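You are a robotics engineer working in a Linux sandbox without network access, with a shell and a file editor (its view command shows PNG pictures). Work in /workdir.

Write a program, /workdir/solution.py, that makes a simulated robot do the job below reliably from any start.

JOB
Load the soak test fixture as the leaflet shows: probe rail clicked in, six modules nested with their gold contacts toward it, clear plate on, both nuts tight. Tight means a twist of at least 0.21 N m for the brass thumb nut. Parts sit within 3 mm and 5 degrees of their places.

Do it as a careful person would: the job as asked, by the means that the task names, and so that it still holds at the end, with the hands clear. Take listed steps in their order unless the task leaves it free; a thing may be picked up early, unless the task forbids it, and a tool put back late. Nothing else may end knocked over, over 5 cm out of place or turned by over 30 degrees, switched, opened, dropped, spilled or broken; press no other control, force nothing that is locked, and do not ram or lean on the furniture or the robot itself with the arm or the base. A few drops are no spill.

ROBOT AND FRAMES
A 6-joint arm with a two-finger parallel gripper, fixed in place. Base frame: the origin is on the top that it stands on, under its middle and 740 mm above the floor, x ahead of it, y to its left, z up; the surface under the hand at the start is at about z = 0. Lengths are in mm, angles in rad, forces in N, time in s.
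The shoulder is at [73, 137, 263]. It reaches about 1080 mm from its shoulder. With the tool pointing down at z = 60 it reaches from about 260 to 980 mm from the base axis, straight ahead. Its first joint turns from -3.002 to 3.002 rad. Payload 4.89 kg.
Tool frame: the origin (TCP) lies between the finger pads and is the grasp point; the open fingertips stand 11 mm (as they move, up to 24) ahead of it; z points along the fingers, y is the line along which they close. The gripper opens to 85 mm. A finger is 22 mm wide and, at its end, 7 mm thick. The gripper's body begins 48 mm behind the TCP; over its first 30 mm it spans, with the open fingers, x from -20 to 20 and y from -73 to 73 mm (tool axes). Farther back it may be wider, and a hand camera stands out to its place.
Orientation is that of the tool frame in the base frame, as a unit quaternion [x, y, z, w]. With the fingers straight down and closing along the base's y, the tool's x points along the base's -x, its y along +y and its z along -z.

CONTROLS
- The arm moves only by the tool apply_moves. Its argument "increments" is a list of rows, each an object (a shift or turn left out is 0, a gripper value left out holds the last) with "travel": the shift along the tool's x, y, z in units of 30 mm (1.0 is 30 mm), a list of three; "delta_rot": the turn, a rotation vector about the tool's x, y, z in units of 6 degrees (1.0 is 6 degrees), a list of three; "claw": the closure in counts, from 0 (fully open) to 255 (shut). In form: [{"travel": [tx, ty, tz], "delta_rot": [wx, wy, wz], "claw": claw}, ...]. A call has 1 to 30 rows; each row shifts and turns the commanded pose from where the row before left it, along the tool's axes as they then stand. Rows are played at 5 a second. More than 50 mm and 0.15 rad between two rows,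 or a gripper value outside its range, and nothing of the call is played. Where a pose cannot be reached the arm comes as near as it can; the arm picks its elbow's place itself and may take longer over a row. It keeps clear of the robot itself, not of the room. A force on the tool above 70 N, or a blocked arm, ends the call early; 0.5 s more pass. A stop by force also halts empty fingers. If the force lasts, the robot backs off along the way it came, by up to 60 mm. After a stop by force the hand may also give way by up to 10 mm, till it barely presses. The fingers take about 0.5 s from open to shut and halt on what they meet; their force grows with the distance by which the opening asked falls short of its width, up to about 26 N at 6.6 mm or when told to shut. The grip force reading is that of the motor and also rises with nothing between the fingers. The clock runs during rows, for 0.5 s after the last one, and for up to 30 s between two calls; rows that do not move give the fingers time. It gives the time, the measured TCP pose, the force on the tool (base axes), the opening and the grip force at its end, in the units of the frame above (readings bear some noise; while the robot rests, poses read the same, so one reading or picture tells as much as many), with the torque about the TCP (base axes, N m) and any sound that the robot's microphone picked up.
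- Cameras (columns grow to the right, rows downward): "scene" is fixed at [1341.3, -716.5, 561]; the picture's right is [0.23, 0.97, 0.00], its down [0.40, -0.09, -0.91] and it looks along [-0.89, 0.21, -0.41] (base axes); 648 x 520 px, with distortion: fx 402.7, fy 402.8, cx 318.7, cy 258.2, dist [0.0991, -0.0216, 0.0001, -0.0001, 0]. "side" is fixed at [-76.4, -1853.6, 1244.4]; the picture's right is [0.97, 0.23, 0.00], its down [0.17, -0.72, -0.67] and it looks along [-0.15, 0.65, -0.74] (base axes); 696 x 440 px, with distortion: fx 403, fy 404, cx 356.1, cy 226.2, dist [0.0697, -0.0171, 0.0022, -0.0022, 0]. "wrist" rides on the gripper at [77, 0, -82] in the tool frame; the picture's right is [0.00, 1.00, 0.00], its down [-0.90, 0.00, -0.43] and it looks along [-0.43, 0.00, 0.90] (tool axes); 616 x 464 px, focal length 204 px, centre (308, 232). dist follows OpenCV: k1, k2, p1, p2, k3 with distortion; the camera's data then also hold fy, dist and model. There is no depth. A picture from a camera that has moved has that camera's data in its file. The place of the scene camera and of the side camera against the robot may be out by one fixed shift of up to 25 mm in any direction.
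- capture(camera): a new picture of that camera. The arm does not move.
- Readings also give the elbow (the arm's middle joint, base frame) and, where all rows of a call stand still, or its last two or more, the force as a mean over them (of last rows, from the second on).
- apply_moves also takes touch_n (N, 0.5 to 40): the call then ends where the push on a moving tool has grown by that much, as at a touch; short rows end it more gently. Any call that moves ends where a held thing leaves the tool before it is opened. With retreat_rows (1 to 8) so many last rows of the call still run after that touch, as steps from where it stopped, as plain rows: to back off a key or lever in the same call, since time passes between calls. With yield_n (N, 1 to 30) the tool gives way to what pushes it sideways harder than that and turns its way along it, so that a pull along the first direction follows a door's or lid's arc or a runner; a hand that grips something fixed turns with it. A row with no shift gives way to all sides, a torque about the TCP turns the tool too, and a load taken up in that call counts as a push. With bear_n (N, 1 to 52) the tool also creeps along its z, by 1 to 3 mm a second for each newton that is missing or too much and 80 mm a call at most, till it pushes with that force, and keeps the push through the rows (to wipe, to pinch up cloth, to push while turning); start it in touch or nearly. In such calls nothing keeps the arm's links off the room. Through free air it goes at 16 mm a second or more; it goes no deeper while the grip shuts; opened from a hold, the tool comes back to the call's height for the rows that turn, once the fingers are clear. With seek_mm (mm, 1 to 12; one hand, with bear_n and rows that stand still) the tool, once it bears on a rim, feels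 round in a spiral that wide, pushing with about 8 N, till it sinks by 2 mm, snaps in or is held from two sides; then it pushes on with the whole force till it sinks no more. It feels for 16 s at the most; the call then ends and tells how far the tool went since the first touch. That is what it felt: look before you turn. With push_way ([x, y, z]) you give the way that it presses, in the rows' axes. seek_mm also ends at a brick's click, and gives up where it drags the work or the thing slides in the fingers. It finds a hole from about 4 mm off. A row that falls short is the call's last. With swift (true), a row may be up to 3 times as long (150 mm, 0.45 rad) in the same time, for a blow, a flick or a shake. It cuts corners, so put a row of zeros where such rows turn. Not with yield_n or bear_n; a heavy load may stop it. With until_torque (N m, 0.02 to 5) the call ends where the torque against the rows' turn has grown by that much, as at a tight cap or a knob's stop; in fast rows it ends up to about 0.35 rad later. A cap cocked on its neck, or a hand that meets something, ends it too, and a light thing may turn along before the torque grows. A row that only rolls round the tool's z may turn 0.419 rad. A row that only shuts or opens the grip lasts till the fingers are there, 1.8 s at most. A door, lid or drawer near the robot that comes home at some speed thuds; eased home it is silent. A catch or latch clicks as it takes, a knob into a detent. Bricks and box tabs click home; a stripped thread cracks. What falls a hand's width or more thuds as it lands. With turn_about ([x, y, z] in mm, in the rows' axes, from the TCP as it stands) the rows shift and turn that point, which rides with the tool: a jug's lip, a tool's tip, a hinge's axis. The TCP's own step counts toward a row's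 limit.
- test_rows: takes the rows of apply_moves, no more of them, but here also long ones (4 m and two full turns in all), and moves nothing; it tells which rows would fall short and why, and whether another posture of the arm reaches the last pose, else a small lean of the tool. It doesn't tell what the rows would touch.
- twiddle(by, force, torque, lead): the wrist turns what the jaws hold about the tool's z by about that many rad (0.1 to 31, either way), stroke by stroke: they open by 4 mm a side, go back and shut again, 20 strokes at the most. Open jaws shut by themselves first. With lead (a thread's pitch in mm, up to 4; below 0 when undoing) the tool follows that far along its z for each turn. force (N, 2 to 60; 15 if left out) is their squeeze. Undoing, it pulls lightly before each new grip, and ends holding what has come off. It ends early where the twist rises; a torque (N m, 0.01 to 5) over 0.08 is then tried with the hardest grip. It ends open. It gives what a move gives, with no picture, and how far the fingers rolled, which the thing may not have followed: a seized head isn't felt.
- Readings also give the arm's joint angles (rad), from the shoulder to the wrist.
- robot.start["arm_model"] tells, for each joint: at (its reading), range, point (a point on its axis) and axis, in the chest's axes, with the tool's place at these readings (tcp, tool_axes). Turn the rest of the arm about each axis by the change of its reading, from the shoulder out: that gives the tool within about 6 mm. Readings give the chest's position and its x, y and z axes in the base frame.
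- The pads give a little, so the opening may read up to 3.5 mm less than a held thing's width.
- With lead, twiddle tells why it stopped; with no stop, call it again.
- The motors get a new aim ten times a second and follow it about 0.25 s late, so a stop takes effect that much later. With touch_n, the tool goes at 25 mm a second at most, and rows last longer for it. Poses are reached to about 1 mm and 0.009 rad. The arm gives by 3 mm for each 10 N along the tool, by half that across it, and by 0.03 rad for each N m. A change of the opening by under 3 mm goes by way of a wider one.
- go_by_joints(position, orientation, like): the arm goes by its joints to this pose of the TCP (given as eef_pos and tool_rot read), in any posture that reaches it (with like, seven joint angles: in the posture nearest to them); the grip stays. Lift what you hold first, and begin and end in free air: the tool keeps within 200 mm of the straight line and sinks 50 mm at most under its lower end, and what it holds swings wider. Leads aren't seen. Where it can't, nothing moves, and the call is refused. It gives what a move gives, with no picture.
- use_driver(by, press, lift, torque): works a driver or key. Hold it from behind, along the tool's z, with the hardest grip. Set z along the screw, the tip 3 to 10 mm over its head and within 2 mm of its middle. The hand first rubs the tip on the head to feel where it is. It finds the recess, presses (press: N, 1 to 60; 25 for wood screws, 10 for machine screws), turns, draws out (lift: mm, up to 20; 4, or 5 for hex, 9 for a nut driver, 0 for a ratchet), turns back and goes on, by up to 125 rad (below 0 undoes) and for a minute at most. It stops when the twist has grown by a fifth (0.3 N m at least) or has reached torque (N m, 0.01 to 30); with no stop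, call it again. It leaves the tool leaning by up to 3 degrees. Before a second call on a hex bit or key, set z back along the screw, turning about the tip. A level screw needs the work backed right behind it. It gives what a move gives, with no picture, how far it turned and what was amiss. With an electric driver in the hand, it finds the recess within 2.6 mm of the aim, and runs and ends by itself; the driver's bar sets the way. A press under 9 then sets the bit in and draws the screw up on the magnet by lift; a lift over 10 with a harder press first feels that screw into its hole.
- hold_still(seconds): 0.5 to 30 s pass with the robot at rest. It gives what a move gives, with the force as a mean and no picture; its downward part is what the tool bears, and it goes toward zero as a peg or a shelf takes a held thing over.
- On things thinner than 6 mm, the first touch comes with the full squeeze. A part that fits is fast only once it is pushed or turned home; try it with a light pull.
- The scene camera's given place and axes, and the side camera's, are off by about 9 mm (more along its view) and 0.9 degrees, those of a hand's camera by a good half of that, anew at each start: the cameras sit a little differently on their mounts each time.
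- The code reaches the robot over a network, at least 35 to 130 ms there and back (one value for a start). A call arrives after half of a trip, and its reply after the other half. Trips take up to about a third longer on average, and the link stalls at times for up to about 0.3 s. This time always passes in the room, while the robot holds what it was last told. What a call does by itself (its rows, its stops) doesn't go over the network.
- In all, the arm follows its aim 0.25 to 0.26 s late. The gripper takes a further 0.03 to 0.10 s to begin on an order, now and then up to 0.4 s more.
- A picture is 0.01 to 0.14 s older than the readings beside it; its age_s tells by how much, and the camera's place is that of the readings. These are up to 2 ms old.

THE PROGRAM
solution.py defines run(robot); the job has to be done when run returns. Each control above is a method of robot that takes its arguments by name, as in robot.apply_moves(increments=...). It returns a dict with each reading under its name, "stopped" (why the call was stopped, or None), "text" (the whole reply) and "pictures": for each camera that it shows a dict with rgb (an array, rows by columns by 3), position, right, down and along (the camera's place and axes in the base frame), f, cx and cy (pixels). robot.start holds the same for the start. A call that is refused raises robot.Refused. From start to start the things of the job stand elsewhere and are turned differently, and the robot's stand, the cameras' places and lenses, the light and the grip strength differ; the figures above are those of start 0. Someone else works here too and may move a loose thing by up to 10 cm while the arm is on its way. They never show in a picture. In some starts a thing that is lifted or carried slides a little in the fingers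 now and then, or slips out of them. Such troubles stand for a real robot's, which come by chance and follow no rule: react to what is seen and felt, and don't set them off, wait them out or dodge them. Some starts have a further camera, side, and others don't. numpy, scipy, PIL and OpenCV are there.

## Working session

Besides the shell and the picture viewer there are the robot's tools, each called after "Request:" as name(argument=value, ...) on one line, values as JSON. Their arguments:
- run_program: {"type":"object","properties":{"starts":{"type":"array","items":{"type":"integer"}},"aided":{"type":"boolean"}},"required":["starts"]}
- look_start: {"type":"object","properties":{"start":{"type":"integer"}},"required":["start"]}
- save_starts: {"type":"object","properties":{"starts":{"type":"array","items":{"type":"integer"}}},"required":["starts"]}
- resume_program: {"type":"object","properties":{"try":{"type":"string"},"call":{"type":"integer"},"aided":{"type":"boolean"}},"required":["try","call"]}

Start 0 reads:
t: 0.0
eef_pos: [449.8, 96.9, 287.2]
tool_rot: [0.0, 1.0, 0.0, 0.0]
ft_force: [0.0, 0.1, -0.2]
ft_torque: [0.03, -0.01, -0.01]
opening: 85.1
grip_force: 0.1
joint angles: [-0.096, -0.197, 0.0, 2.162, 1.965, 1.571, -0.096]
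elbow: [-24.4, 14.4, 679.8]
chest position: [-0.0, 0.0, 263.1]
chest axes: [[1.0, 0.0002, 0.0], [-0.0002, 1.0, 0.0], [0.0, 0.0, 1.0]]
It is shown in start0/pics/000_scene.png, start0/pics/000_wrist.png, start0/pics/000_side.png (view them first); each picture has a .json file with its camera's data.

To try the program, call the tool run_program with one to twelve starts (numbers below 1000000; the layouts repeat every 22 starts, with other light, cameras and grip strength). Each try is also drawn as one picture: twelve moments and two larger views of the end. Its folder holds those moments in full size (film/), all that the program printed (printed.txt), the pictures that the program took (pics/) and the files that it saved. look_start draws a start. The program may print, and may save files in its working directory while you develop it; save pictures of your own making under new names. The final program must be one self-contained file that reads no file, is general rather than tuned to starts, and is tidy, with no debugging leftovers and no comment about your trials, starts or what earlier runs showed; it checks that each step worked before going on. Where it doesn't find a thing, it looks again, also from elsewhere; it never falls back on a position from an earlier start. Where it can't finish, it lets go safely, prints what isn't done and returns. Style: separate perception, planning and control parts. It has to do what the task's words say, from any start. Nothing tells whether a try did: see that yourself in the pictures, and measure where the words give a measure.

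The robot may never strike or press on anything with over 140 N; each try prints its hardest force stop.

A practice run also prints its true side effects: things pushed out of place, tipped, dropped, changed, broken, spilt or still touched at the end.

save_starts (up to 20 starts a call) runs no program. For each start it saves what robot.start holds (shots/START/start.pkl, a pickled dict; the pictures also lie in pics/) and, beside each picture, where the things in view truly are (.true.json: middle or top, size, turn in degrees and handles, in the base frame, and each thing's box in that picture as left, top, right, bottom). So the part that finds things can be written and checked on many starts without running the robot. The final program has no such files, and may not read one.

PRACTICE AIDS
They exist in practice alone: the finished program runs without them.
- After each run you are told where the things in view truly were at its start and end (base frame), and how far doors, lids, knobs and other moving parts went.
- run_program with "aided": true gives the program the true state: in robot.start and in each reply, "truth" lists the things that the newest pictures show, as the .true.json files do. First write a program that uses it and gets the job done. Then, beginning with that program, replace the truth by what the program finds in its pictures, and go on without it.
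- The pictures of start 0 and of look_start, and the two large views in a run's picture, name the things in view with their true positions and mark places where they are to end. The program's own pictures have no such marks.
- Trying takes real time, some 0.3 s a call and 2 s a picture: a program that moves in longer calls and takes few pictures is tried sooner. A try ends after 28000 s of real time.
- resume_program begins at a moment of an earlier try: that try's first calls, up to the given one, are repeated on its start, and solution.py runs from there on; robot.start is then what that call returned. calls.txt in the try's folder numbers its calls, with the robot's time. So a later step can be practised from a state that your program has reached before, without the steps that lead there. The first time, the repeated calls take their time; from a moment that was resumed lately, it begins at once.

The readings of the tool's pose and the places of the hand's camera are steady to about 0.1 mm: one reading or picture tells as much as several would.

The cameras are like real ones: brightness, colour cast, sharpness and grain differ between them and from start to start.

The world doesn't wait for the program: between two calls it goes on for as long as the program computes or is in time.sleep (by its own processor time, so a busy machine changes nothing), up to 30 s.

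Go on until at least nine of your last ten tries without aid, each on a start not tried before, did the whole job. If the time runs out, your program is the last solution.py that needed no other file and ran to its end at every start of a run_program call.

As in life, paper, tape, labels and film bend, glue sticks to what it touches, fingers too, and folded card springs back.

```bash
cd /workdir; ls -laR . | head -50; for f in start0/pics/*.json; do echo $f; cat $f; echo; done; nproc; python3 -V
```

```text
.:
total 16
drwxr-xr-x  4 agent agent 4096 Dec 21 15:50 .
drwxr-xr-x 22 root  root  4096 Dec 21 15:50 ..
drwxr-xr-x  2 agent agent 4096 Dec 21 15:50 pics
drwxr-xr-x  3 agent agent 4096 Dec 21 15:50 start0

./pics:
total 8
drwxr-xr-x 2 agent agent 4096 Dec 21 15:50 .
drwxr-xr-x 4 agent agent 4096 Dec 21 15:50 ..

./start0:
total 12
drwxr-xr-x 3 agent agent 4096 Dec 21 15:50 .
drwxr-xr-x 4 agent agent 4096 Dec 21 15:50 ..
drwxr-xr-x 2 agent agent 4096 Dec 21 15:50 pics

./start0/pics:
total 1252
drwxr-xr-x 2 agent agent   4096 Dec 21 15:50 .
drwxr-xr-x 3 agent agent   4096 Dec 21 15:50 ..
-rw-r--r-- 1 agent agent    274 Jan  1  1970 000_scene.json
-rw-r--r-- 1 agent agent 452979 Jan  1  1970 000_scene.png
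-rw-r--r-- 1 agent agent    276 Jan  1  1970 000_side.json
-rw-r--r-- 1 agent agent 432057 Jan  1  1970 000_side.png
-rw-r--r-- 1 agent agent    191 Jan  1  1970 000_wrist.json
-rw-r--r-- 1 agent agent 370353 Jan  1  1970 000_wrist.png
start0/pics/000_scene.json
{"position": [1341.3, -716.5, 561.0], "right": [0.2276, 0.9738, 0.0], "down": [0.4016, -0.0939, -0.911], "along": [-0.8871, 0.2074, -0.4124], "f": 402.7, "cx": 318.7, "cy": 258.2, "fy": 402.8, "dist": [0.0991, -0.0216, 0.0001, -0.0001, 0], "model": "radial", "age_s": 0.108}
start0/pics/000_side.json
{"position": [-76.4, -1853.6, 1244.4], "right": [0.9731, 0.2305, 0.0], "down": [0.1717, -0.7245, -0.6676], "along": [-0.1539, 0.6496, -0.7445], "f": 403.0, "cx": 356.1, "cy": 226.2, "fy": 404.0, "dist": [0.0697, -0.0171, 0.0022, -0.0022, 0], "model": "radial", "age_s": 0.098}
start0/pics/000_wrist.json
{"position": [372.9, 96.3, 368.9], "right": [-0.0006, 1.0, 0.0006], "down": [0.9025, 0.0002, 0.4306], "along": [0.4306, 0.0008, -0.9025], "f": 204.3, "cx": 308.0, "cy": 232.0, "age_s": 0.018}
2
Python 3.13.15
```

View /workdir/start0/pics/000_scene.png

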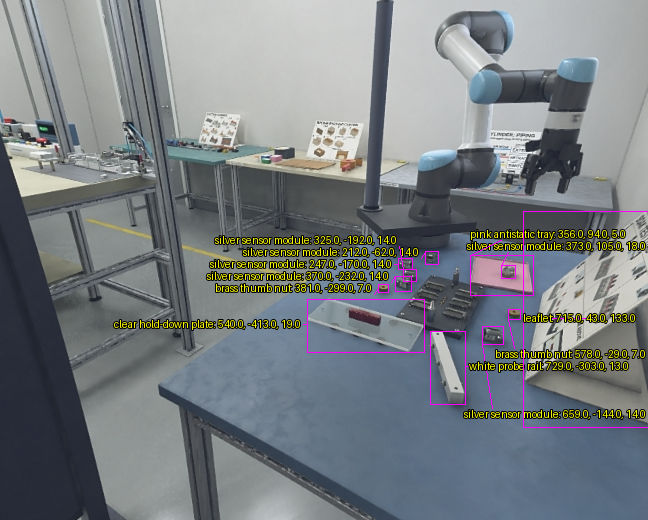

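View /workdir/start0/pics/000_wrist.png

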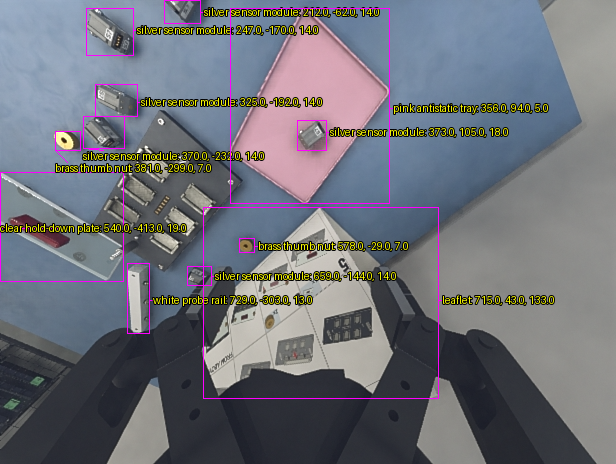

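View /workdir/start0/pics/000_side.png

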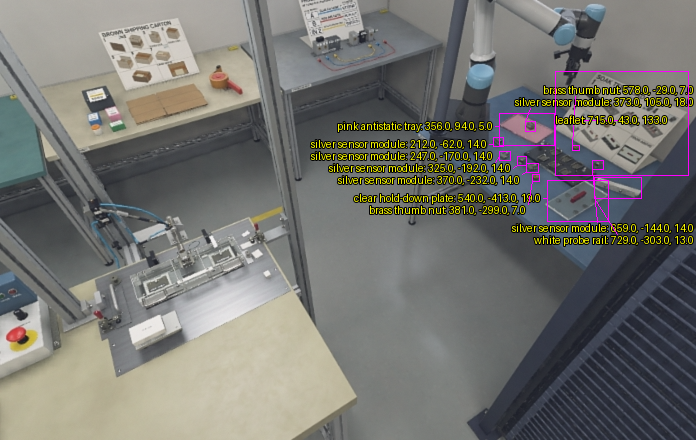

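Request:
save_starts(starts=[0,1,2,3,4,5,6,7,8,9,10,11,12,13,14,15,16,17,18,19])

```text
shots/0: start.pkl, pics/000_scene.true.json, pics/000_wrist.true.json, pics/000_side.true.json
shots/1: start.pkl, pics/000_scene.true.json, pics/000_wrist.true.json, pics/000_side.true.json
shots/2: start.pkl, pics/000_scene.true.json, pics/000_wrist.true.json, pics/000_side.true.json
shots/3: start.pkl, pics/000_scene.true.json, pics/000_wrist.true.json, pics/000_side.true.json
shots/4: start.pkl, pics/000_scene.true.json, pics/000_wrist.true.json, pics/000_side.true.json
shots/5: start.pkl, pics/000_scene.true.json, pics/000_wrist.true.json, pics/000_side.true.json
shots/6: start.pkl, pics/000_scene.true.json, pics/000_wrist.true.json, pics/000_side.true.json
shots/7: start.pkl, pics/000_scene.true.json, pics/000_wrist.true.json, pics/000_side.true.json
shots/8: start.pkl, pics/000_scene.true.json, pics/000_wrist.true.json, pics/000_side.true.json
shots/9: start.pkl, pics/000_scene.true.json, pics/000_wrist.true.json, pics/000_side.true.json
shots/10: start.pkl, pics/000_scene.true.json, pics/000_wrist.true.json, pics/000_side.true.json
shots/11: start.pkl, pics/000_scene.true.json, pics/000_wrist.true.json, pics/000_side.true.json
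shots/12: start.pkl, pics/000_scene.true.json, pics/000_wrist.true.json, pics/000_side.true.json
shots/13: start.pkl, pics/000_scene.true.json, pics/000_wrist.true.json, pics/000_side.true.json
shots/14: start.pkl, pics/000_scene.true.json, pics/000_wrist.true.json, pics/000_side.true.json
shots/15: start.pkl, pics/000_scene.true.json, pics/000_wrist.true.json, pics/000_side.true.json
shots/16: start.pkl, pics/000_scene.true.json, pics/000_wrist.true.json, pics/000_side.true.json
shots/17: start.pkl, pics/000_scene.true.json, pics/000_wrist.true.json, pics/000_side.true.json
shots/18: start.pkl, pics/000_scene.true.json, pics/000_wrist.true.json, pics/000_side.true.json
shots/19: start.pkl, pics/000_scene.true.json, pics/000_wrist.true.json, pics/000_side.true.json
```

Request:
save_starts(starts=[20,21])

```text
shots/20: start.pkl, pics/000_scene.true.json, pics/000_wrist.true.json, pics/000_side.true.json
shots/21: start.pkl, pics/000_scene.true.json, pics/000_wrist.true.json, pics/000_side.true.json
```

```bash
cd /workdir; ls shots/0 shots/0/pics; cat shots/0/pics/000_scene.true.json; echo; python3 -c "
import pickle
d=pickle.load(open('shots/0/start.pkl','rb'))
for k,v in d.items():
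    if k=='pictures':
        for c,p in v.items():
            print(c,{kk:(vv if kk!='rgb' else vv.shape) for kk,vv in p.items()})
    else: print(k,repr(v))
"; pip list 2>/dev/null; free -g
```

```text
shots/0:
pics
start.pkl

shots/0/pics:
000_scene.json
000_scene.png
000_scene.true.json
000_side.json
000_side.png
000_side.true.json
000_wrist.json
000_wrist.png
000_wrist.true.json
{"time_s": 0.0, "things": [{"name": "silver sensor module", "centre": [373.0, 105.0, 18.0], "size": [32.0, 40.0, 28.0], "yaw": 35.0, "tilt": 0, "foot_top_z": [4.0, 32.0], "box": [501, 265, 515, 278]}, {"name": "silver sensor module", "centre": [247.0, -170.0, 14.0], "size": [32.0, 40.0, 28.0], "yaw": -39.0, "tilt": 0, "foot_top_z": [0.0, 28.0], "box": [398, 258, 412, 269]}, {"name": "silver sensor module", "centre": [659.0, -144.0, 14.0], "size": [32.0, 40.0, 28.0], "yaw": 148.0, "tilt": 0, "foot_top_z": [0.0, 28.0], "box": [482, 326, 503, 344]}, {"name": "silver sensor module", "centre": [212.0, -62.0, 14.0], "size": [32.0, 40.0, 28.0], "yaw": -136.0, "tilt": 0, "foot_top_z": [0.0, 28.0], "box": [425, 251, 438, 264]}, {"name": "silver sensor module", "centre": [325.0, -192.0, 14.0], "size": [32.0, 40.0, 28.0], "yaw": 152.0, "tilt": 0, "foot_top_z": [0.0, 28.0], "box": [403, 269, 416, 281]}, {"name": "silver sensor module", "centre": [370.0, -232.0, 14.0], "size": [32.0, 40.0, 28.0], "yaw": -59.0, "tilt": 0, "foot_top_z": [0.0, 28.0], "box": [395, 276, 411, 291]}, {"name": "clear hold-down plate", "centre": [540.0, -413.0, 19.0], "size": [260.0, 112.0, 38.0], "yaw": -133.0, "tilt": 0, "foot_top_z": [0.0, 38.0], "box": [307, 299, 424, 352]}, {"name": "white probe rail", "centre": [729.0, -303.0, 13.0], "size": [198.0, 41.0, 26.0], "yaw": -18.0, "tilt": 0, "foot_top_z": [0.0, 26.0], "box": [430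, 331, 465, 404]}, {"name": "brass thumb nut", "centre": [381.0, -299.0, 7.0], "size": [28.0, 28.0, 14.0], "yaw": -25.0, "tilt": 0, "foot_top_z": [0.0, 14.0], "box": [378, 284, 388, 292]}, {"name": "brass thumb nut", "centre": [578.0, -29.0, 7.0], "size": [28.0, 28.0, 14.0], "yaw": 157.0, "tilt": 0, "foot_top_z": [0.0, 14.0], "box": [508, 309, 520, 319]}, {"name": "pink antistatic tray", "centre": [356.0, 94.0, 5.0], "size": [220.0, 160.0, 10.0], "yaw": -36.0, "tilt": 0, "foot_top_z": [0.0, 10.0], "box": [470, 255, 533, 295]}, {"name": "leaflet", "centre": [715.0, 43.0, 133.0], "size": [420.0, 193.0, 265.0], "yaw": -44.0, "tilt": 0, "foot_top_z": [0.0, 265.0], "box": [523, 211, 657, 427]}]}
stopped None
text 't: 0.0\neef_pos: [449.8, 96.9, 287.2]\ntool_rot: [0.0, 1.0, 0.0, 0.0]\nft_force: [0.0, 0.1, -0.2]\nft_torque: [0.03, -0.01, -0.01]\nopening: 85.1\ngrip_force: 0.1\njoint angles: [-0.096, -0.197, 0.0, 2.162, 1.965, 1.571, -0.096]\nelbow: [-24.4, 14.4, 679.8]\nchest position: [-0.0, 0.0, 263.1]\nchest axes: [[1.0, 0.0002, 0.0], [-0.0002, 1.0, 0.0], [0.0, 0.0, 1.0]]'
t 0.0
eef_pos [449.8, 96.9, 287.2]
tool_rot [0.0, 1.0, 0.0, 0.0]
ft_force [0.0, 0.1, -0.2]
ft_torque [0.03, -0.01, -0.01]
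opening 85.1
grip_force 0.1
joint angles [-0.096, -0.197, 0.0, 2.162, 1.965, 1.571, -0.096]
elbow [-24.4, 14.4, 679.8]
chest position [-0.0, 0.0, 263.1]
chest axes [[1.0, 0.0002, 0.0], [-0.0002, 1.0, 0.0], [0.0, 0.0, 1.0]]
scene {'position': array([1341.3, -716.5,  561. ]), 'right': array([0.2276, 0.9738, 0.    ]), 'down': array([ 0.4016, -0.0939, -0.911 ]), 'along': array([-0.8871,  0.2074, -0.4124]), 'f': 402.7, 'cx': 318.7, 'cy': 258.2, 'fy': 402.8, 'dist': array([ 0.0991, -0.0216,  0.0001, -0.0001,  0.    ]), 'model': 'radial', 'age_s': 0.108, 'rgb': (520, 648, 3)}
wrist {'position': array([372.9,  96.3, 368.9]), 'right': array([-6.e-04,  1.e+00,  6.e-04]), 'down': array([9.025e-01, 2.000e-04, 4.306e-01]), 'along': array([ 4.306e-01,  8.000e-04, -9.025e-01]), 'f': 204.3, 'cx': 308.0, 'cy': 232.0, 'age_s': 0.018, 'rgb': (464, 616, 3)}
side {'position': array([  -76.4, -1853.6,  1244.4]), 'right': array([0.9731, 0.2305, 0.    ]), 'down': array([ 0.1717, -0.7245, -0.6676]), 'along': array([-0.1539,  0.6496, -0.7445]), 'f': 403.0, 'cx': 356.1, 'cy': 226.2, 'fy': 404.0, 'dist': array([ 0.0697, -0.0171,  0.0022, -0.0022,  0.    ]), 'model': 'radial', 'age_s': 0.098, 'rgb': (440, 696, 3)}
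arm_model {'at': [-0.09669, -0.19792, 0.0, 2.16246, 1.96454, 1.5708, -0.09669], 'range': [[-2.96706, 2.96706], [-1.65806, 1.95477], [0.0, 0.0], [0.03491, 2.86234], [-1.15192, 4.76475], [-2.96706, 2.96706], [-3.05433, 3.05433]], 'point': [[60.0, 0.0, 0.0], [73.3, 137.4, 0.0], [73.3, 137.4, 0.0], [-22.5, 15.0, 416.7], [337.8, -19.9, 266.4], [350.1, 106.5, 266.4], [449.6, 96.8, 166.4]], 'axis': [[0.0, 0.0, 1.0], [0.0966, 0.9953, 0.0], [0.0, 0.0, 0.0], [0.0966, 0.9953, 0.0], [-0.0966, -0.9953, 0.0], [-0.9953, 0.0966, -0.0001], [0.0, -0.0001, -1.0]], 'slides': [False, False, False, False, False, False, False], 'tcp': [449.6, 96.8, 24.3], 'tool_axes': [[-1.0, 0.0, 0.0], [0.0, 1.0, -0.0001], [0.0, -0.0001, -1.0]]}
               total        used        free      shared  buff/cache   available
Mem:               3           0           3           0           0           3
Swap:              0           0           0
```

```bash
cd /workdir; mkdir -p tmp; cat > mont.py <<'E'
import sys,cv2,numpy as np
def mont(files,cols,out,scale=1.0,crop=None,labels=None):
    ims=[]
    for i,f in enumerate(files):
        im=cv2.imread(f) if isinstance(f,str) else f
        if crop: im=im[crop[1]:crop[3],crop[0]:crop[2]]
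        im=cv2.resize(im,None,fx=scale,fy=scale,interpolation=cv2.INTER_CUBIC if scale>1 else cv2.INTER_AREA)
        cv2.putText(im,str(labels[i]) if labels else (f[-28:] if isinstance(f,str) else str(i)),(3,12),0,0.4,(0,255,255),1)
        ims.append(im)
    h=max(i.shape[0] for i in ims);w=max(i.shape[1] for i in ims)
    rows=(len(ims)+cols-1)//cols
    M=np.zeros((rows*h,cols*w,3),np.uint8)
    for k,i in enumerate(ims):
        M[k//cols*h:k//cols*h+i.shape[0],k%cols*w:k%cols*w+i.shape[1]]=i
    cv2.imwrite(out,M)
if __name__=='__main__':
    mont(sys.argv[4:],int(sys.argv[2]),sys.argv[1],float(sys.argv[3]))
E
python3 mont.py tmp/a.png 3 1 shots/{1,2,3,4,5,6}/pics/000_wrist.png; python3 mont.py tmp/b.png 3 1 shots/{1,2,3,4,5,6}/pics/000_scene.png
python3 - <<'E'
import json,pickle
for s in range(22):
    d=pickle.load(open(f'shots/{s}/start.pkl','rb'))
    print('==',s,d['eef_pos'],d['tool_rot'],list(d['pictures']),d['pictures']['wrist']['f'],d['pictures']['wrist']['rgb'].shape, d['pictures']['wrist'].get('dist'), d['pictures']['scene']['position'], d['chest position'])
    seen={}
    for c in ['scene','wrist','side']:
        try: T=json.load(open(f'shots/{s}/pics/000_{c}.true.json'))['things']
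        except: continue
        for t in T: seen[(t['name'],tuple(t['centre']))]=t
    print('  '+'; '.join(f"{k[0].split()[-1]} {[int(x) for x in k[1]]} {t['yaw']:.0f}"+(f" tilt{t['tilt']}" if t['tilt'] else '') for k,t in sorted(seen.items())))
E
```

```text
== 0 [449.8, 96.9, 287.2] [0.0, 1.0, 0.0, 0.0] ['scene', 'wrist', 'side'] 204.3 (464, 616, 3) None [1341.3 -716.5  561. ] [-0.0, 0.0, 263.1]
  nut [381, -299, 7] -25; nut [578, -29, 7] 157; plate [540, -413, 19] -133; leaflet [715, 43, 133] -44; tray [356, 94, 5] -36; module [212, -62, 14] -136; module [247, -170, 14] -39; module [325, -192, 14] 152; module [370, -232, 14] -59; module [373, 105, 18] 35; module [659, -144, 14] 148; rail [729, -303, 13] -18
== 1 [415.0, -378.2, 278.6] [-0.001, 1.0, 0.0, 0.0] ['scene', 'wrist', 'side'] 204.3 (464, 616, 3) None [1399.   762.5 1410.2] [0.1, -0.1, 263.2]
  nut [456, -170, 7] 27; nut [520, -377, 7] 117; plate [135, -271, 19] 179; leaflet [505, -583, 133] 180; module [537, -444, 14] 33; module [580, -107, 14] -128; module [660, -118, 14] 54; module [791, -116, 14] -135; module [844, -385, 18] -128; module [941, -386, 14] -140; rail [307, -394, 13] -14
== 2 [498.3, -170.7, 313.4] [-0.001, 1.0, 0.0, 0.0] ['scene', 'wrist', 'side'] 204.3 (464, 616, 3) None [1772.   494.9 1036.9] [-0.1, 0.1, 263.0]
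  nut [541, -109, 7] 2; nut [755, -470, 7] 53; plate [130, -267, 19] 175; tray [765, -330, 5] -180; module [602, -94, 14] -66; module [673, -331, 18] -179; module [686, -440, 14] -23; module [726, -120, 14] -3; module [801, -372, 18] 144; module [964, -290, 14] 40; rail [169, -387, 13] -177
== 3 [625.7, 49.1, 268.1] [0.0, 1.0, 0.0, 0.0] ['scene', 'wrist', 'side'] 204.3 (464, 616, 3) None [2096.9  628.2 1175.7] [-0.2, -0.2, 263.0]
  nut [549, -147, 7] -113; nut [774, -474, 7] -145; plate [128, -295, 19] -39; module [598, -63, 14] 175; module [670, -126, 14] 145; module [740, -348, 18] -114; module [792, -115, 14] -143; module [841, -303, 18] -137; module [936, -202, 14] 115; rail [528, -414, 13] 19
== 4 [506.5, 84.4, 311.0] [0.0, 1.0, 0.0, 0.0] ['scene', 'wrist', 'side'] 204.3 (464, 616, 3) None [1501.9  796.9 1371.9] [-0.1, -0.0, 262.9]
  nut [432, -163, 7] -27; nut [778, -123, 7] -71; plate [154, -495, 19] -79; module [543, -122, 14] 137; module [619, -159, 14] 179; module [677, -394, 18] 111; module [778, -217, 14] 38; module [823, -393, 18] 50; module [847, -190, 14] -109; rail [455, -408, 13] -20
== 5 [395.8, -235.7, 284.9] [0.0, 1.0, 0.0, 0.0] ['scene', 'wrist', 'side'] 204.3 (464, 616, 3) None [1613.4  934.7 1248.6] [-0.1, 0.2, 263.0]
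  nut [412, -110, 7] -121; nut [712, -102, 7] -141; plate [182, -291, 19] -178; leaflet [480, -579, 133] -180; module [547, -99, 14] -124; module [561, -421, 14] -170; module [742, -470, 14] 93; module [758, -165, 14] -119; module [825, -455, 14] 57; module [936, -222, 14] 115; rail [133, -486, 13] 57
== 6 [584.2, 93.3, 264.9] [0.0, 1.0, 0.0, 0.0] ['scene', 'wrist', 'side'] 204.3 (464, 616, 3) None [1424.9 1386.4 1012.4] [-0.0, -0.0, 263.1]
  nut [505, -129, 7] -40; nut [674, -196, 7] 13; plate [171, -265, 19] 179; module [586, -112, 14] -83; module [589, -405, 14] -33; module [706, -285, 18] 140; module [785, -274, 18] 4; module [822, -127, 14] -55; module [841, -374, 18] 110; rail [270, -404, 13] 7
== 7 [519.5, 249.8, 354.1] [0.0, 1.0, 0.0, 0.0] ['scene', 'wrist', 'side'] 204.3 (464, 616, 3) None [1646.3 1351.8 1235.4] [-0.0, 0.1, 262.9]
  nut [588, -25, 7] 65; nut [776, 257, 7] 80; plate [227, 240, 19] -164; module [563, 346, 14] 83; module [673, 188, 14] -69; module [757, -114, 14] 119; module [758, 185, 14] 114; module [781, 12, 18] 126; module [922, -38, 14] 68; rail [186, -99, 13] -97
== 8 [208.9, -577.5, 289.5] [0.0, 1.0, 0.0, 0.0] ['scene', 'wrist', 'side'] 204.3 (464, 616, 3) None [1301.6 1208.9 1364.1] [0.2, 0.0, 263.1]
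  nut [574, -416, 7] 136; nut [607, -115, 7] -60; plate [144, -291, 19] 180; leaflet [462, -578, 133] -177; module [388, -403, 14] 137; module [424, -135, 14] -18; module [493, -422, 14] 161; module [861, -495, 14] -66; module [922, -357, 14] -44; module [954, -163, 14] 167; rail [118, -437, 13] 11
== 9 [380.7, -372.7, 294.3] [-0.001, 1.0, 0.0, 0.0] ['scene', 'wrist', 'side'] 204.3 (464, 616, 3) None [1685.6  455.2 1193.5] [0.2, 0.0, 263.0]
  nut [558, -84, 7] 4; nut [576, -420, 7] 63; plate [246, -239, 19] 100; leaflet [480, -579, 133] -180; module [684, -12, 14] -28; module [726, -270, 18] 89; module [776, -497, 14] 11; module [808, -266, 18] 177; module [810, -178, 14] 173; module [817, -344, 18] -120; rail [287, -434, 13] 178
== 10 [476.5, 101.7, 270.2] [0.0, 1.0, 0.0, 0.0] ['scene', 'wrist', 'side'] 204.3 (464, 616, 3) None [1400.8  328.3 1364.2] [-0.1, -0.1, 263.0]
  nut [441, -115, 7] -141; nut [930, -341, 7] -160; plate [167, -253, 19] 179; module [588, -401, 14] -29; module [595, -96, 14] 54; module [671, -200, 14] -4; module [805, -72, 14] 111; module [817, -276, 18] -14; module [873, -138, 14] -1; rail [220, -376, 13] -177
== 11 [400.0, -213.0, 302.8] [0.0, 1.0, 0.0, 0.0] ['scene', 'wrist', 'side'] 204.3 (464, 616, 3) None [1497.7  416.9 1354.4] [-0.1, -0.3, 262.8]
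  nut [413, -415, 7] -72; nut [493, -150, 7] 104; plate [149, -258, 19] -176; leaflet [481, -573, 133] -177; module [534, -412, 14] -53; module [537, -56, 14] 18; module [742, -506, 14] -80; module [794, -358, 18] -118; module [801, -159, 14] -48; module [901, -157, 14] 71; rail [222, -381, 13] 12
== 12 [450.9, -200.9, 296.8] [-0.001, 1.0, -0.001, 0.0] ['scene', 'wrist', 'side'] 204.3 (464, 616, 3) None [1974.1  606.6 1435.4] [-0.2, -0.1, 263.0]
  nut [352, -389, 7] 78; nut [788, -197, 7] 52; plate [285, -169, 19] -95; leaflet [540, -572, 133] 179; tray [765, -330, 5] -180; module [433, -138, 14] -168; module [442, -408, 14] 121; module [581, -91, 14] 41; module [615, -398, 14] -139; module [723, -217, 14] 22; module [886, -122, 14] 36; rail [178, -461, 13] -113
== 13 [282.4, -576.3, 280.9] [0.0, 1.0, 0.0, 0.0] ['scene', 'wrist', 'side'] 204.3 (464, 616, 3) None [1488.6  849.5 1357.1] [-0.1, 0.0, 262.9]
  nut [588, -391, 7] 166; nut [626, -83, 7] 134; plate [163, -292, 19] 178; leaflet [544, -559, 133] -177; module [440, -139, 14] 156; module [612, -153, 14] 101; module [698, -335, 18] -23; module [709, -202, 14] -123; module [822, -327, 18] -177; module [954, -287, 14] 18; rail [415, -400, 13] 7
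== 14 [195.2, -423.4, 315.8] [0.0, 1.0, 0.0, 0.0] ['scene', 'wrist', 'side'] 204.3 (464, 616, 3) None [1618.4  556.1 1247.4] [-0.1, 0.1, 263.1]
  nut [531, -80, 7] 92; nut [724, -143, 7] 153; plate [150, -338, 19] 86; leaflet [484, -580, 133] 179; module [473, -426, 14] 117; module [583, -436, 14] -24; module [663, -223, 14] 123; module [770, -306, 18] -32; module [794, -436, 14] -52; module [928, -403, 14] -171; rail [367, -120, 13] -153
== 15 [417.3, 391.9, 277.4] [0.0, 1.0, 0.0, 0.0] ['scene', 'wrist', 'side'] 204.3 (464, 616, 3) None [ 490.1 2124.7 1334.9] [-0.2, 0.1, 262.9]
  nut [592, 336, 7] 69; nut [638, 373, 7] 73; plate [282, -39, 19] -121; module [455, 265, 14] 33; module [651, 66, 14] 26; module [703, 189, 14] -20; module [705, 100, 14] -164; module [754, 293, 18] -167; module [926, 413, 14] 119; rail [462, -126, 13] 52
== 16 [449.7, 130.8, 334.1] [0.0, 1.0, 0.0, 0.0] ['scene', 'wrist', 'side'] 204.3 (464, 616, 3) None [1757.9  613.7  943.2] [-0.0, 0.1, 263.0]
  nut [662, -33, 7] 42; nut [712, -88, 7] -138; plate [169, -305, 19] -158; module [360, -376, 14] -69; module [466, -435, 14] -85; module [512, -26, 14] 151; module [584, -404, 14] -153; module [714, -436, 14] 137; module [831, -360, 18] 132; rail [295, -448, 13] -179
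== 17 [615.8, 216.4, 353.0] [0.0, 1.0, 0.0, 0.0] ['scene', 'wrist', 'side'] 204.3 (464, 616, 3) None [1858.7  764.5  990. ] [0.2, -0.1, 263.0]
  nut [538, -13, 7] -31; nut [713, 290, 7] -83; plate [286, 248, 19] -113; tray [765, 70, 5] 180; module [456, 258, 14] -29; module [602, -18, 14] -39; module [638, 87, 14] -6; module [754, 219, 14] -2; module [832, 221, 14] -44; module [873, -60, 14] -40; rail [311, -6, 13] 168
== 18 [448.9, -92.7, 349.0] [0.0, 1.0, 0.0, 0.0] ['scene', 'wrist', 'side'] 204.3 (464, 616, 3) None [1688.7 1181.2  979.8] [0.0, -0.0, 262.9]
  nut [481, -113, 7] -150; nut [753, -191, 7] -34; plate [169, -261, 19] 173; module [359, -413, 14] 45; module [468, -419, 14] 160; module [723, -366, 18] -162; module [777, -448, 14] 79; module [826, -154, 14] 170; module [851, -483, 14] 159; rail [189, -404, 13] 179
== 19 [223.0, -399.6, 308.2] [0.0, 1.0, 0.0, 0.0] ['scene', 'wrist', 'side'] 204.3 (464, 616, 3) None [1742.4 -565.8 1247.5] [-0.1, 0.0, 262.8]
  nut [283, -286, 7] 111; nut [549, -215, 7] -70; plate [330, 34, 19] 167; leaflet [151, -412, 133] 136; module [322, -335, 14] -58; module [407, -566, 14] 179; module [607, -175, 14] 163; module [635, -250, 14] 40; module [701, -357, 14] 112; module [767, -575, 14] 133; rail [213, -90, 13] 127
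== 20 [449.5, -139.4, 286.9] [0.0, 1.0, 0.0, 0.0] ['scene', 'wrist', 'side'] 204.3 (464, 616, 3) None [ 220.6 1553.9 1464.5] [0.0, -0.0, 262.9]
  nut [315, 174, 7] -166; nut [536, 277, 7] 44; plate [309, -188, 19] -142; leaflet [728, -99, 133] -136; module [526, 376, 14] 70; module [604, 449, 14] -24; module [674, 107, 14] 63; module [798, 169, 14] -14; module [812, 305, 18] 110; module [891, 174, 14] -7; rail [576, -1, 13] -122
== 21 [255.7, -452.9, 294.1] [0.0, 1.0, 0.0, 0.0] ['scene', 'wrist', 'side'] 204.3 (464, 616, 3) None [1719.7  873.4 1472.1] [-0.1, -0.1, 262.8]
  nut [443, -143, 7] 79; nut [499, -118, 7] 16; plate [81, -287, 19] 178; leaflet [380, -579, 133] 180; module [341, -433, 14] -18; module [469, -407, 14] -123; module [558, -343, 14] -169; module [649, -116, 14] -57; module [656, -442, 14] 2; module [832, -201, 14] -3; rail [109, -392, 13] -178
```

View /workdir/tmp/a.png

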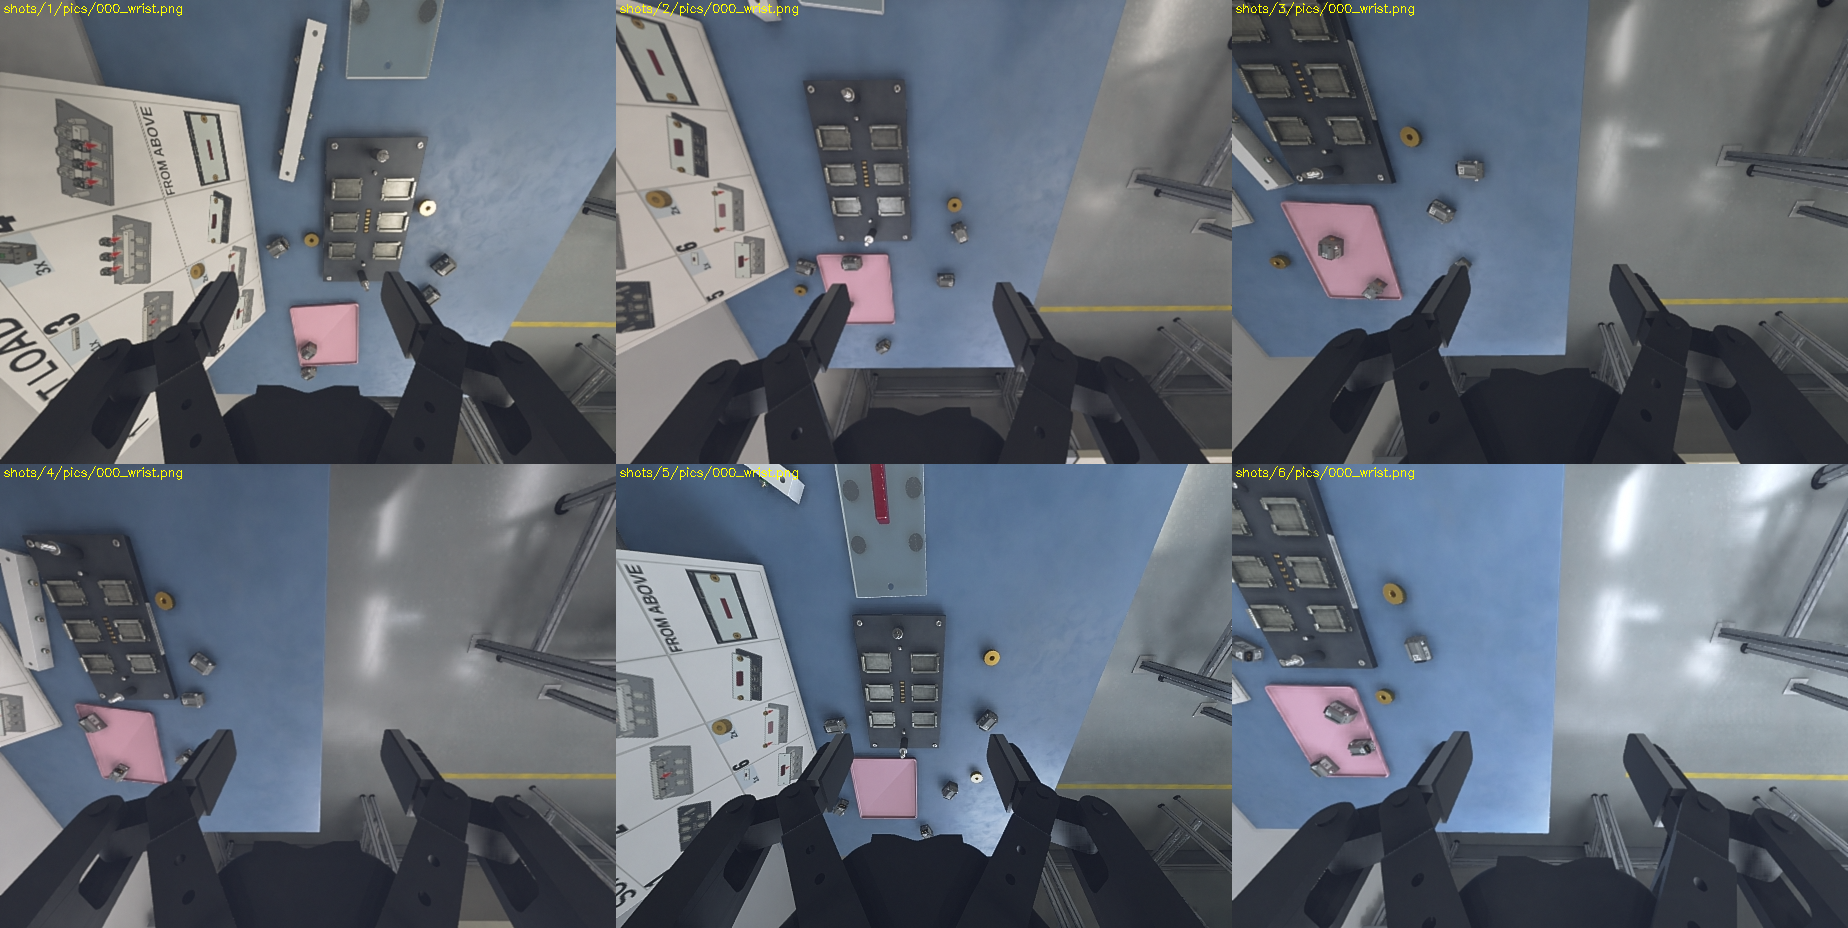

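View /workdir/tmp/b.png

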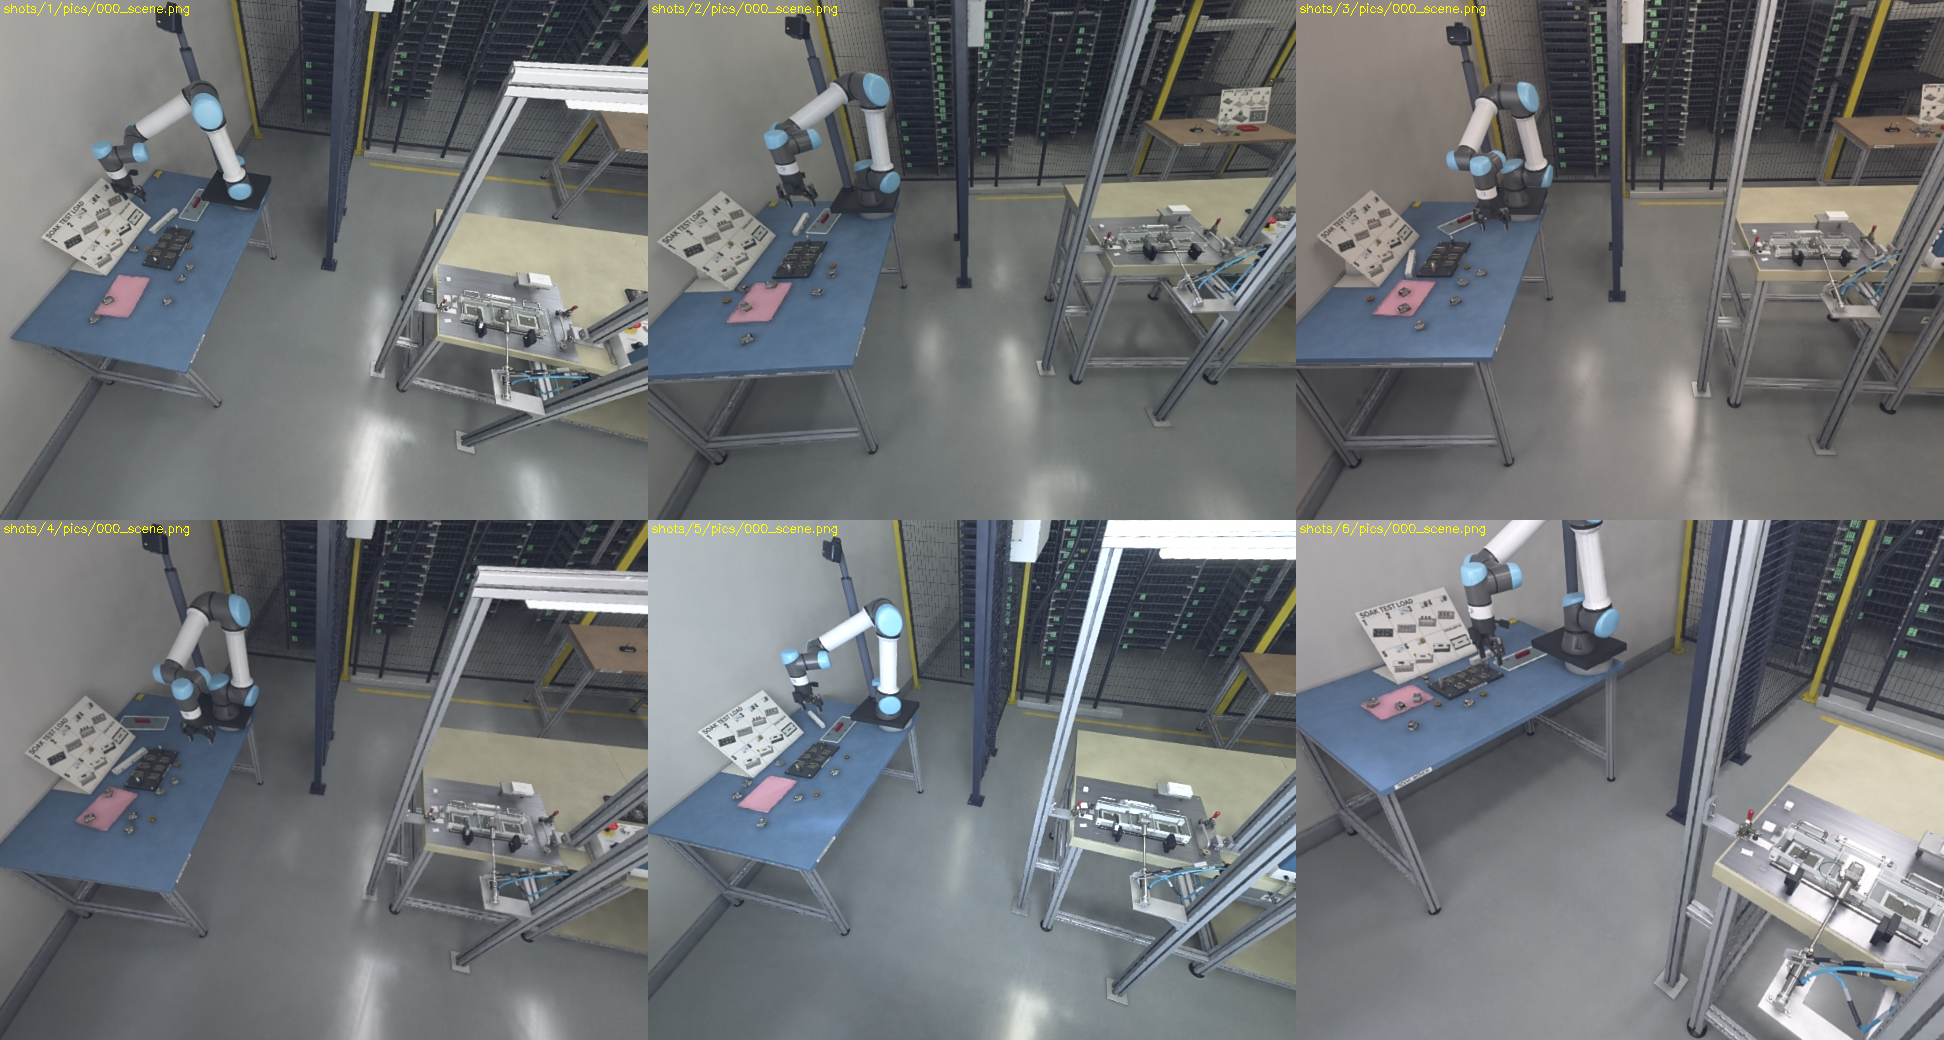

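```bash
cd /workdir; mkdir -p dev; cat > dev/base.py <<'E'
import numpy as np, pickle, json
from scipy.spatial.transform import Rotation as Rot
def down(yaw):
    """tool pointing down; yaw=0: tool x along -x"""
    return Rot.from_euler('z',yaw).as_matrix()@np.diag([-1.,1,-1])
CAM_P=np.array([77.,0,-82]); 
CAM_R=np.array([[0,1,0],[-0.9025,0,-0.4306],[-0.4306,0,0.9025]]).T
class Arm:
    def __init__(s,robot):
        s.r=robot; s.take(robot.start); s.claw=0; s.n=0
    def take(s,rep):
        s.rep=rep
        if 'eef_pos' in rep:
            s.p=np.array(rep['eef_pos'],float); s.R=Rot.from_quat(rep['tool_rot']).as_matrix()
        return rep
    def rows(s,p,R,step=45,astep=0.14,p0=None,R0=None):
        p0=s.p if p0 is None else p0; R0=s.R if R0 is None else R0
        rv=Rot.from_matrix(R0.T@R).as_rotvec()
        n=int(max(1,np.ceil(np.linalg.norm(p-p0)/step),np.ceil(np.linalg.norm(rv)/astep)))
        out=[];Rk=R0
        for k in range(n):
            out.append({'travel':(Rk.T@(p-p0)/n/30).tolist(),'delta_rot':(rv/n/np.radians(6)).tolist()})
            Rk=Rk@Rot.from_rotvec(rv/n).as_matrix()
        return out
    def go(s,p,R=None,step=45,**kw):
        p=np.array(p,float);R=s.R if R is None else R
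        rows=s.rows(p,R,step)
        for i in range(0,len(rows),30):
            rep=s.take(s.r.apply_moves(increments=rows[i:i+30],**kw))
            if rep['stopped']: print('stopped',rep['stopped']);break
        print('go',p.round(1),'->',s.p, 'err',(s.p-p).round(1),np.degrees(Rot.from_matrix(s.R@R.T).as_rotvec()).round(2),'t',rep['t'],'F',rep['ft_force'],list(rep['pictures']))
        return rep
    def grip(s,c,n=1):
        rep=s.take(s.r.apply_moves(increments=[{'claw':c}]*n));print('grip',c,rep['opening'],rep['grip_force'],rep['t']);return rep
    def cam_at(s,c,along,right):
        along=np.array(along,float);along/=np.linalg.norm(along)
        right=np.array(right,float);right-=along*(right@along);right/=np.linalg.norm(right)
        Rc=np.array([right,np.cross(along,right),along]).T
        u,_,v=np.linalg.svd(Rc@CAM_R.T);R=u@v
        return np.array(c)-R@CAM_P,R
    def snap(s,name=None):
        rep=s.r.capture(camera='wrist'); s.n+=1
        pickle.dump({'rep':rep,'arm':{k:v for k,v in s.rep.items() if k!='pictures'}},open(f'snap_{s.n:03d}_{name}.pkl','wb'))
        return rep
E
cat dev/base.py > solution.py; cat >> solution.py <<'E'
def run(robot):
    a=Arm(robot)
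    print(robot.start['truth'])
    a.go([450,-250,330],down(0))
    r=a.snap('first'); print({k:v for k,v in r.items() if k!='pictures'})
    print(a.rep['text'])
    # leaflet
    n=np.array([0,0.81,0.59]); c=np.array([505,-583,133]); up=np.array([0,-0.59,0.81])
    a.go([505,-300,330],down(-np.pi/2))
    for (dx,du,d) in [(0,30,290),(110,90,190),(-110,90,190),(-110,-10,190),(110,-10,190)]:
        p,R=a.cam_at(c+n*d+[dx,0,0]+up*du,-n-0.2*up,[-1,0,0])
        a.go(p,R); a.snap('leaf')
    a.go([505,-300,330],down(0))
    a.go([500,-280,150],down(0)); a.snap('fix')
    a.go([400,-280,100],down(0)); a.snap('fix')
    a.go([600,-280,100],down(0)); a.snap('fix')
    a.go([600,-107,60],down(0)); a.snap('mod')
    a.go([680,-118,60],down(0)); a.snap('mod')
    a.go([476,-170,60],down(0)); a.snap('nut')
    a.go([330,-394,80],down(0)); a.snap('rail')
    a.go([200,-300,150],down(0)); a.snap('plate')
E
```

```text
(no output)
```

Request:
run_program(starts=[1], aided=true)

```text
start 1: the program ran to its end; ended at 20 s after 30 calls; force stops 0; side effects: none; picture: runs/003_start1/film.png
truly, at the start (base frame, mm): silver sensor module middle [844.0, -385.0, 18.0], turned -128.0 degrees; silver sensor module middle [660.0, -118.0, 14.0], turned 54.0 degrees; silver sensor module middle [791.0, -116.0, 14.0], turned -135.0 degrees; silver sensor module middle [580.0, -107.0, 14.0], turned -128.0 degrees; silver sensor module middle [941.0, -386.0, 14.0], turned -140.0 degrees; silver sensor module middle [537.0, -444.0, 14.0], turned 33.0 degrees; clear hold-down plate middle [135.0, -271.0, 19.0], turned 179.0 degrees; white probe rail middle [307.0, -394.0, 13.0], turned -14.0 degrees; brass thumb nut middle [456.0, -170.0, 7.0], turned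 27.0 degrees; brass thumb nut middle [520.0, -377.0, 7.0], turned 117.0 degrees; leaflet middle [505.0, -583.0, 133.0], turned 180.0 degrees
truly, at the end (base frame, mm): silver sensor module middle [844.0, -385.0, 18.0], turned -128.0 degrees; silver sensor module middle [660.0, -118.0, 14.0], turned 54.0 degrees; silver sensor module middle [791.0, -116.0, 14.0], turned -135.0 degrees; silver sensor module middle [580.0, -107.0, 14.0], turned -128.0 degrees; silver sensor module middle [941.0, -386.0, 14.0], turned -140.0 degrees; silver sensor module middle [537.0, -444.0, 14.0], turned 33.0 degrees; clear hold-down plate middle [135.0, -271.0, 19.0], turned 179.0 degrees; white probe rail middle [307.0, -394.0, 13.0], turned -14.0 degrees; brass thumb nut middle [456.0, -170.0, 7.0], turned 27.0 degrees; brass thumb nut middle [520.0, -377.0, 7.0], turned 117.0 degrees; leaflet middle [505.0, -583.0, 133.0], turned 180.0 degrees; pink antistatic tray middle [803.0, -339.0, 5.0], turned -175.0 degrees
yaw': 117.0, 'tilt': 0, 'foot_top_z': [0.0, 14.0]}, {'name': 'leaflet', 'centre': [505.0, -583.0, 133.0], 'size': [420.0, 193.0, 265.0], 'yaw': 180.0, 'tilt': 0, 'foot_top_z': [0.0, 265.0]}]}
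t: 1.4
eef_pos: [449.8, -250.1, 330.3]
tool_rot: [-0.001, 1.0, -0.003, 0.0]
ft_force: [-0.7, 0.8, -0.8]
ft_torque: [0.0, -0.02, 0.04]
opening: 85.2
grip_force: 0.0
joint angles: [-0.862, -0.075, 0.0, 1.943, 1.871, 1.574, -0.862]
elbow: [44.0, 28.9, 686.8]
joints allow a turn about the tool's z of: [3.84, -2.094]
chest position: [0.1, -0.1, 263.2]
chest axes: [[1.0, 0.0, 0.0], [0.0, 1.0, 0.0], [0.0, 0.0, 1.0]]
go [ 505. -300.  330.] -> [ 505.6 -300.2  329.8] err [ 0.6 -0.2 -0.2] [ 0.41  0.24 -0.32] t 4.5 F [0.1, 0.3, -0.1] []
go [ 505.  -413.2  226.4] -> [ 504.  -398.7  241.3] err [-1.  14.5 14.9] [-0.47 15.7  23.66] t 9.0 F [0.9, 0.3, -0.6] []
go [ 615.  -529.6  216. ] -> [ 509.6 -408.3  240.1] err [-105.4  121.3   24.1] [-1.26 15.72 22.66] t 9.9 F [0.7, 0.3, 0.7] []
go [ 395.  -529.6  216. ] -> [ 501.7 -416.4  238.5] err [106.7 113.2  22.5] [-1.6  15.14 21.66] t 10.8 F [0.9, -0.4, 1.2] []
go [ 395.  -470.6  135. ] -> [ 494.3 -421.6  232. ] err [99.3 49.  97. ] [-2.05 14.71 21.03] t 11.6 F [0.5, 0.3, 0.2] []
go [ 615.  -470.6  135. ] -> [ 499.7 -425.6  225.6] err [-115.3   45.    90.6] [-2.55 14.56 20.52] t 12.4 F [-0.8, 0.2, -0.2] []
go [ 505. -300.  330.] -> [ 499.6 -425.7  226.9] err [  -5.4 -125.7 -103.1] [-57.15  58.16 103.47] t 13.3 F [0.2, -0.4, -0.4] []
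go [ 500. -280.  150.] -> [ 498.8 -424.8  226.8] err [  -1.2 -144.8   76.8] [-56.6   58.48 103.53] t 14.1 F [1.1, -0.3, -0.9] []
go [ 400. -280.  100.] -> [ 498.1 -425.2  225.7] err [  98.1 -145.2  125.7] [-56.6   58.48 103.53] t 14.9 F [0.8, -0.1, 0.1] []
go [ 600. -280.  100.] -> [ 498.1 -425.2  225.8] err [-101.9 -145.2  125.8] [-56.6   58.48 103.53] t 15.8 F [0.4, 0.0, -1.2] []
go [ 600. -107.   60.] -> [ 497.8 -424.7  224.3] err [-102.2 -317.7  164.3] [-56.54  58.99 102.98] t 16.7 F [-0.1, -0.9, -0.5] []
go [ 680. -118.   60.] -> [ 497.9 -424.5  224.6] err [-182.1 -306.5  164.6] [-56.54  58.99 102.98] t 17.5 F [0.3, -0.6, 0.4] []
go [ 476. -170.   60.] -> [ 497.5 -423.5  223.4] err [  21.5 -253.5  163.4] [-56.54  58.99 102.98] t 18.4 F [0.1, -0.8, -0.2] []
go [ 330. -394.   80.] -> [ 496.1 -423.7  223.4] err [166.1 -29.7 143.4] [-56.06  59.37 102.89] t 19.3 F [-1.0, -0.7, 0.7] []
go [ 200. -300.  150.] -> [ 494.6 -423.9  222.5] err [ 294.6 -123.9   72.5] [-56.06  59.37 102.89] t 20.1 F [0.5, 0.3, -0.3] []
```

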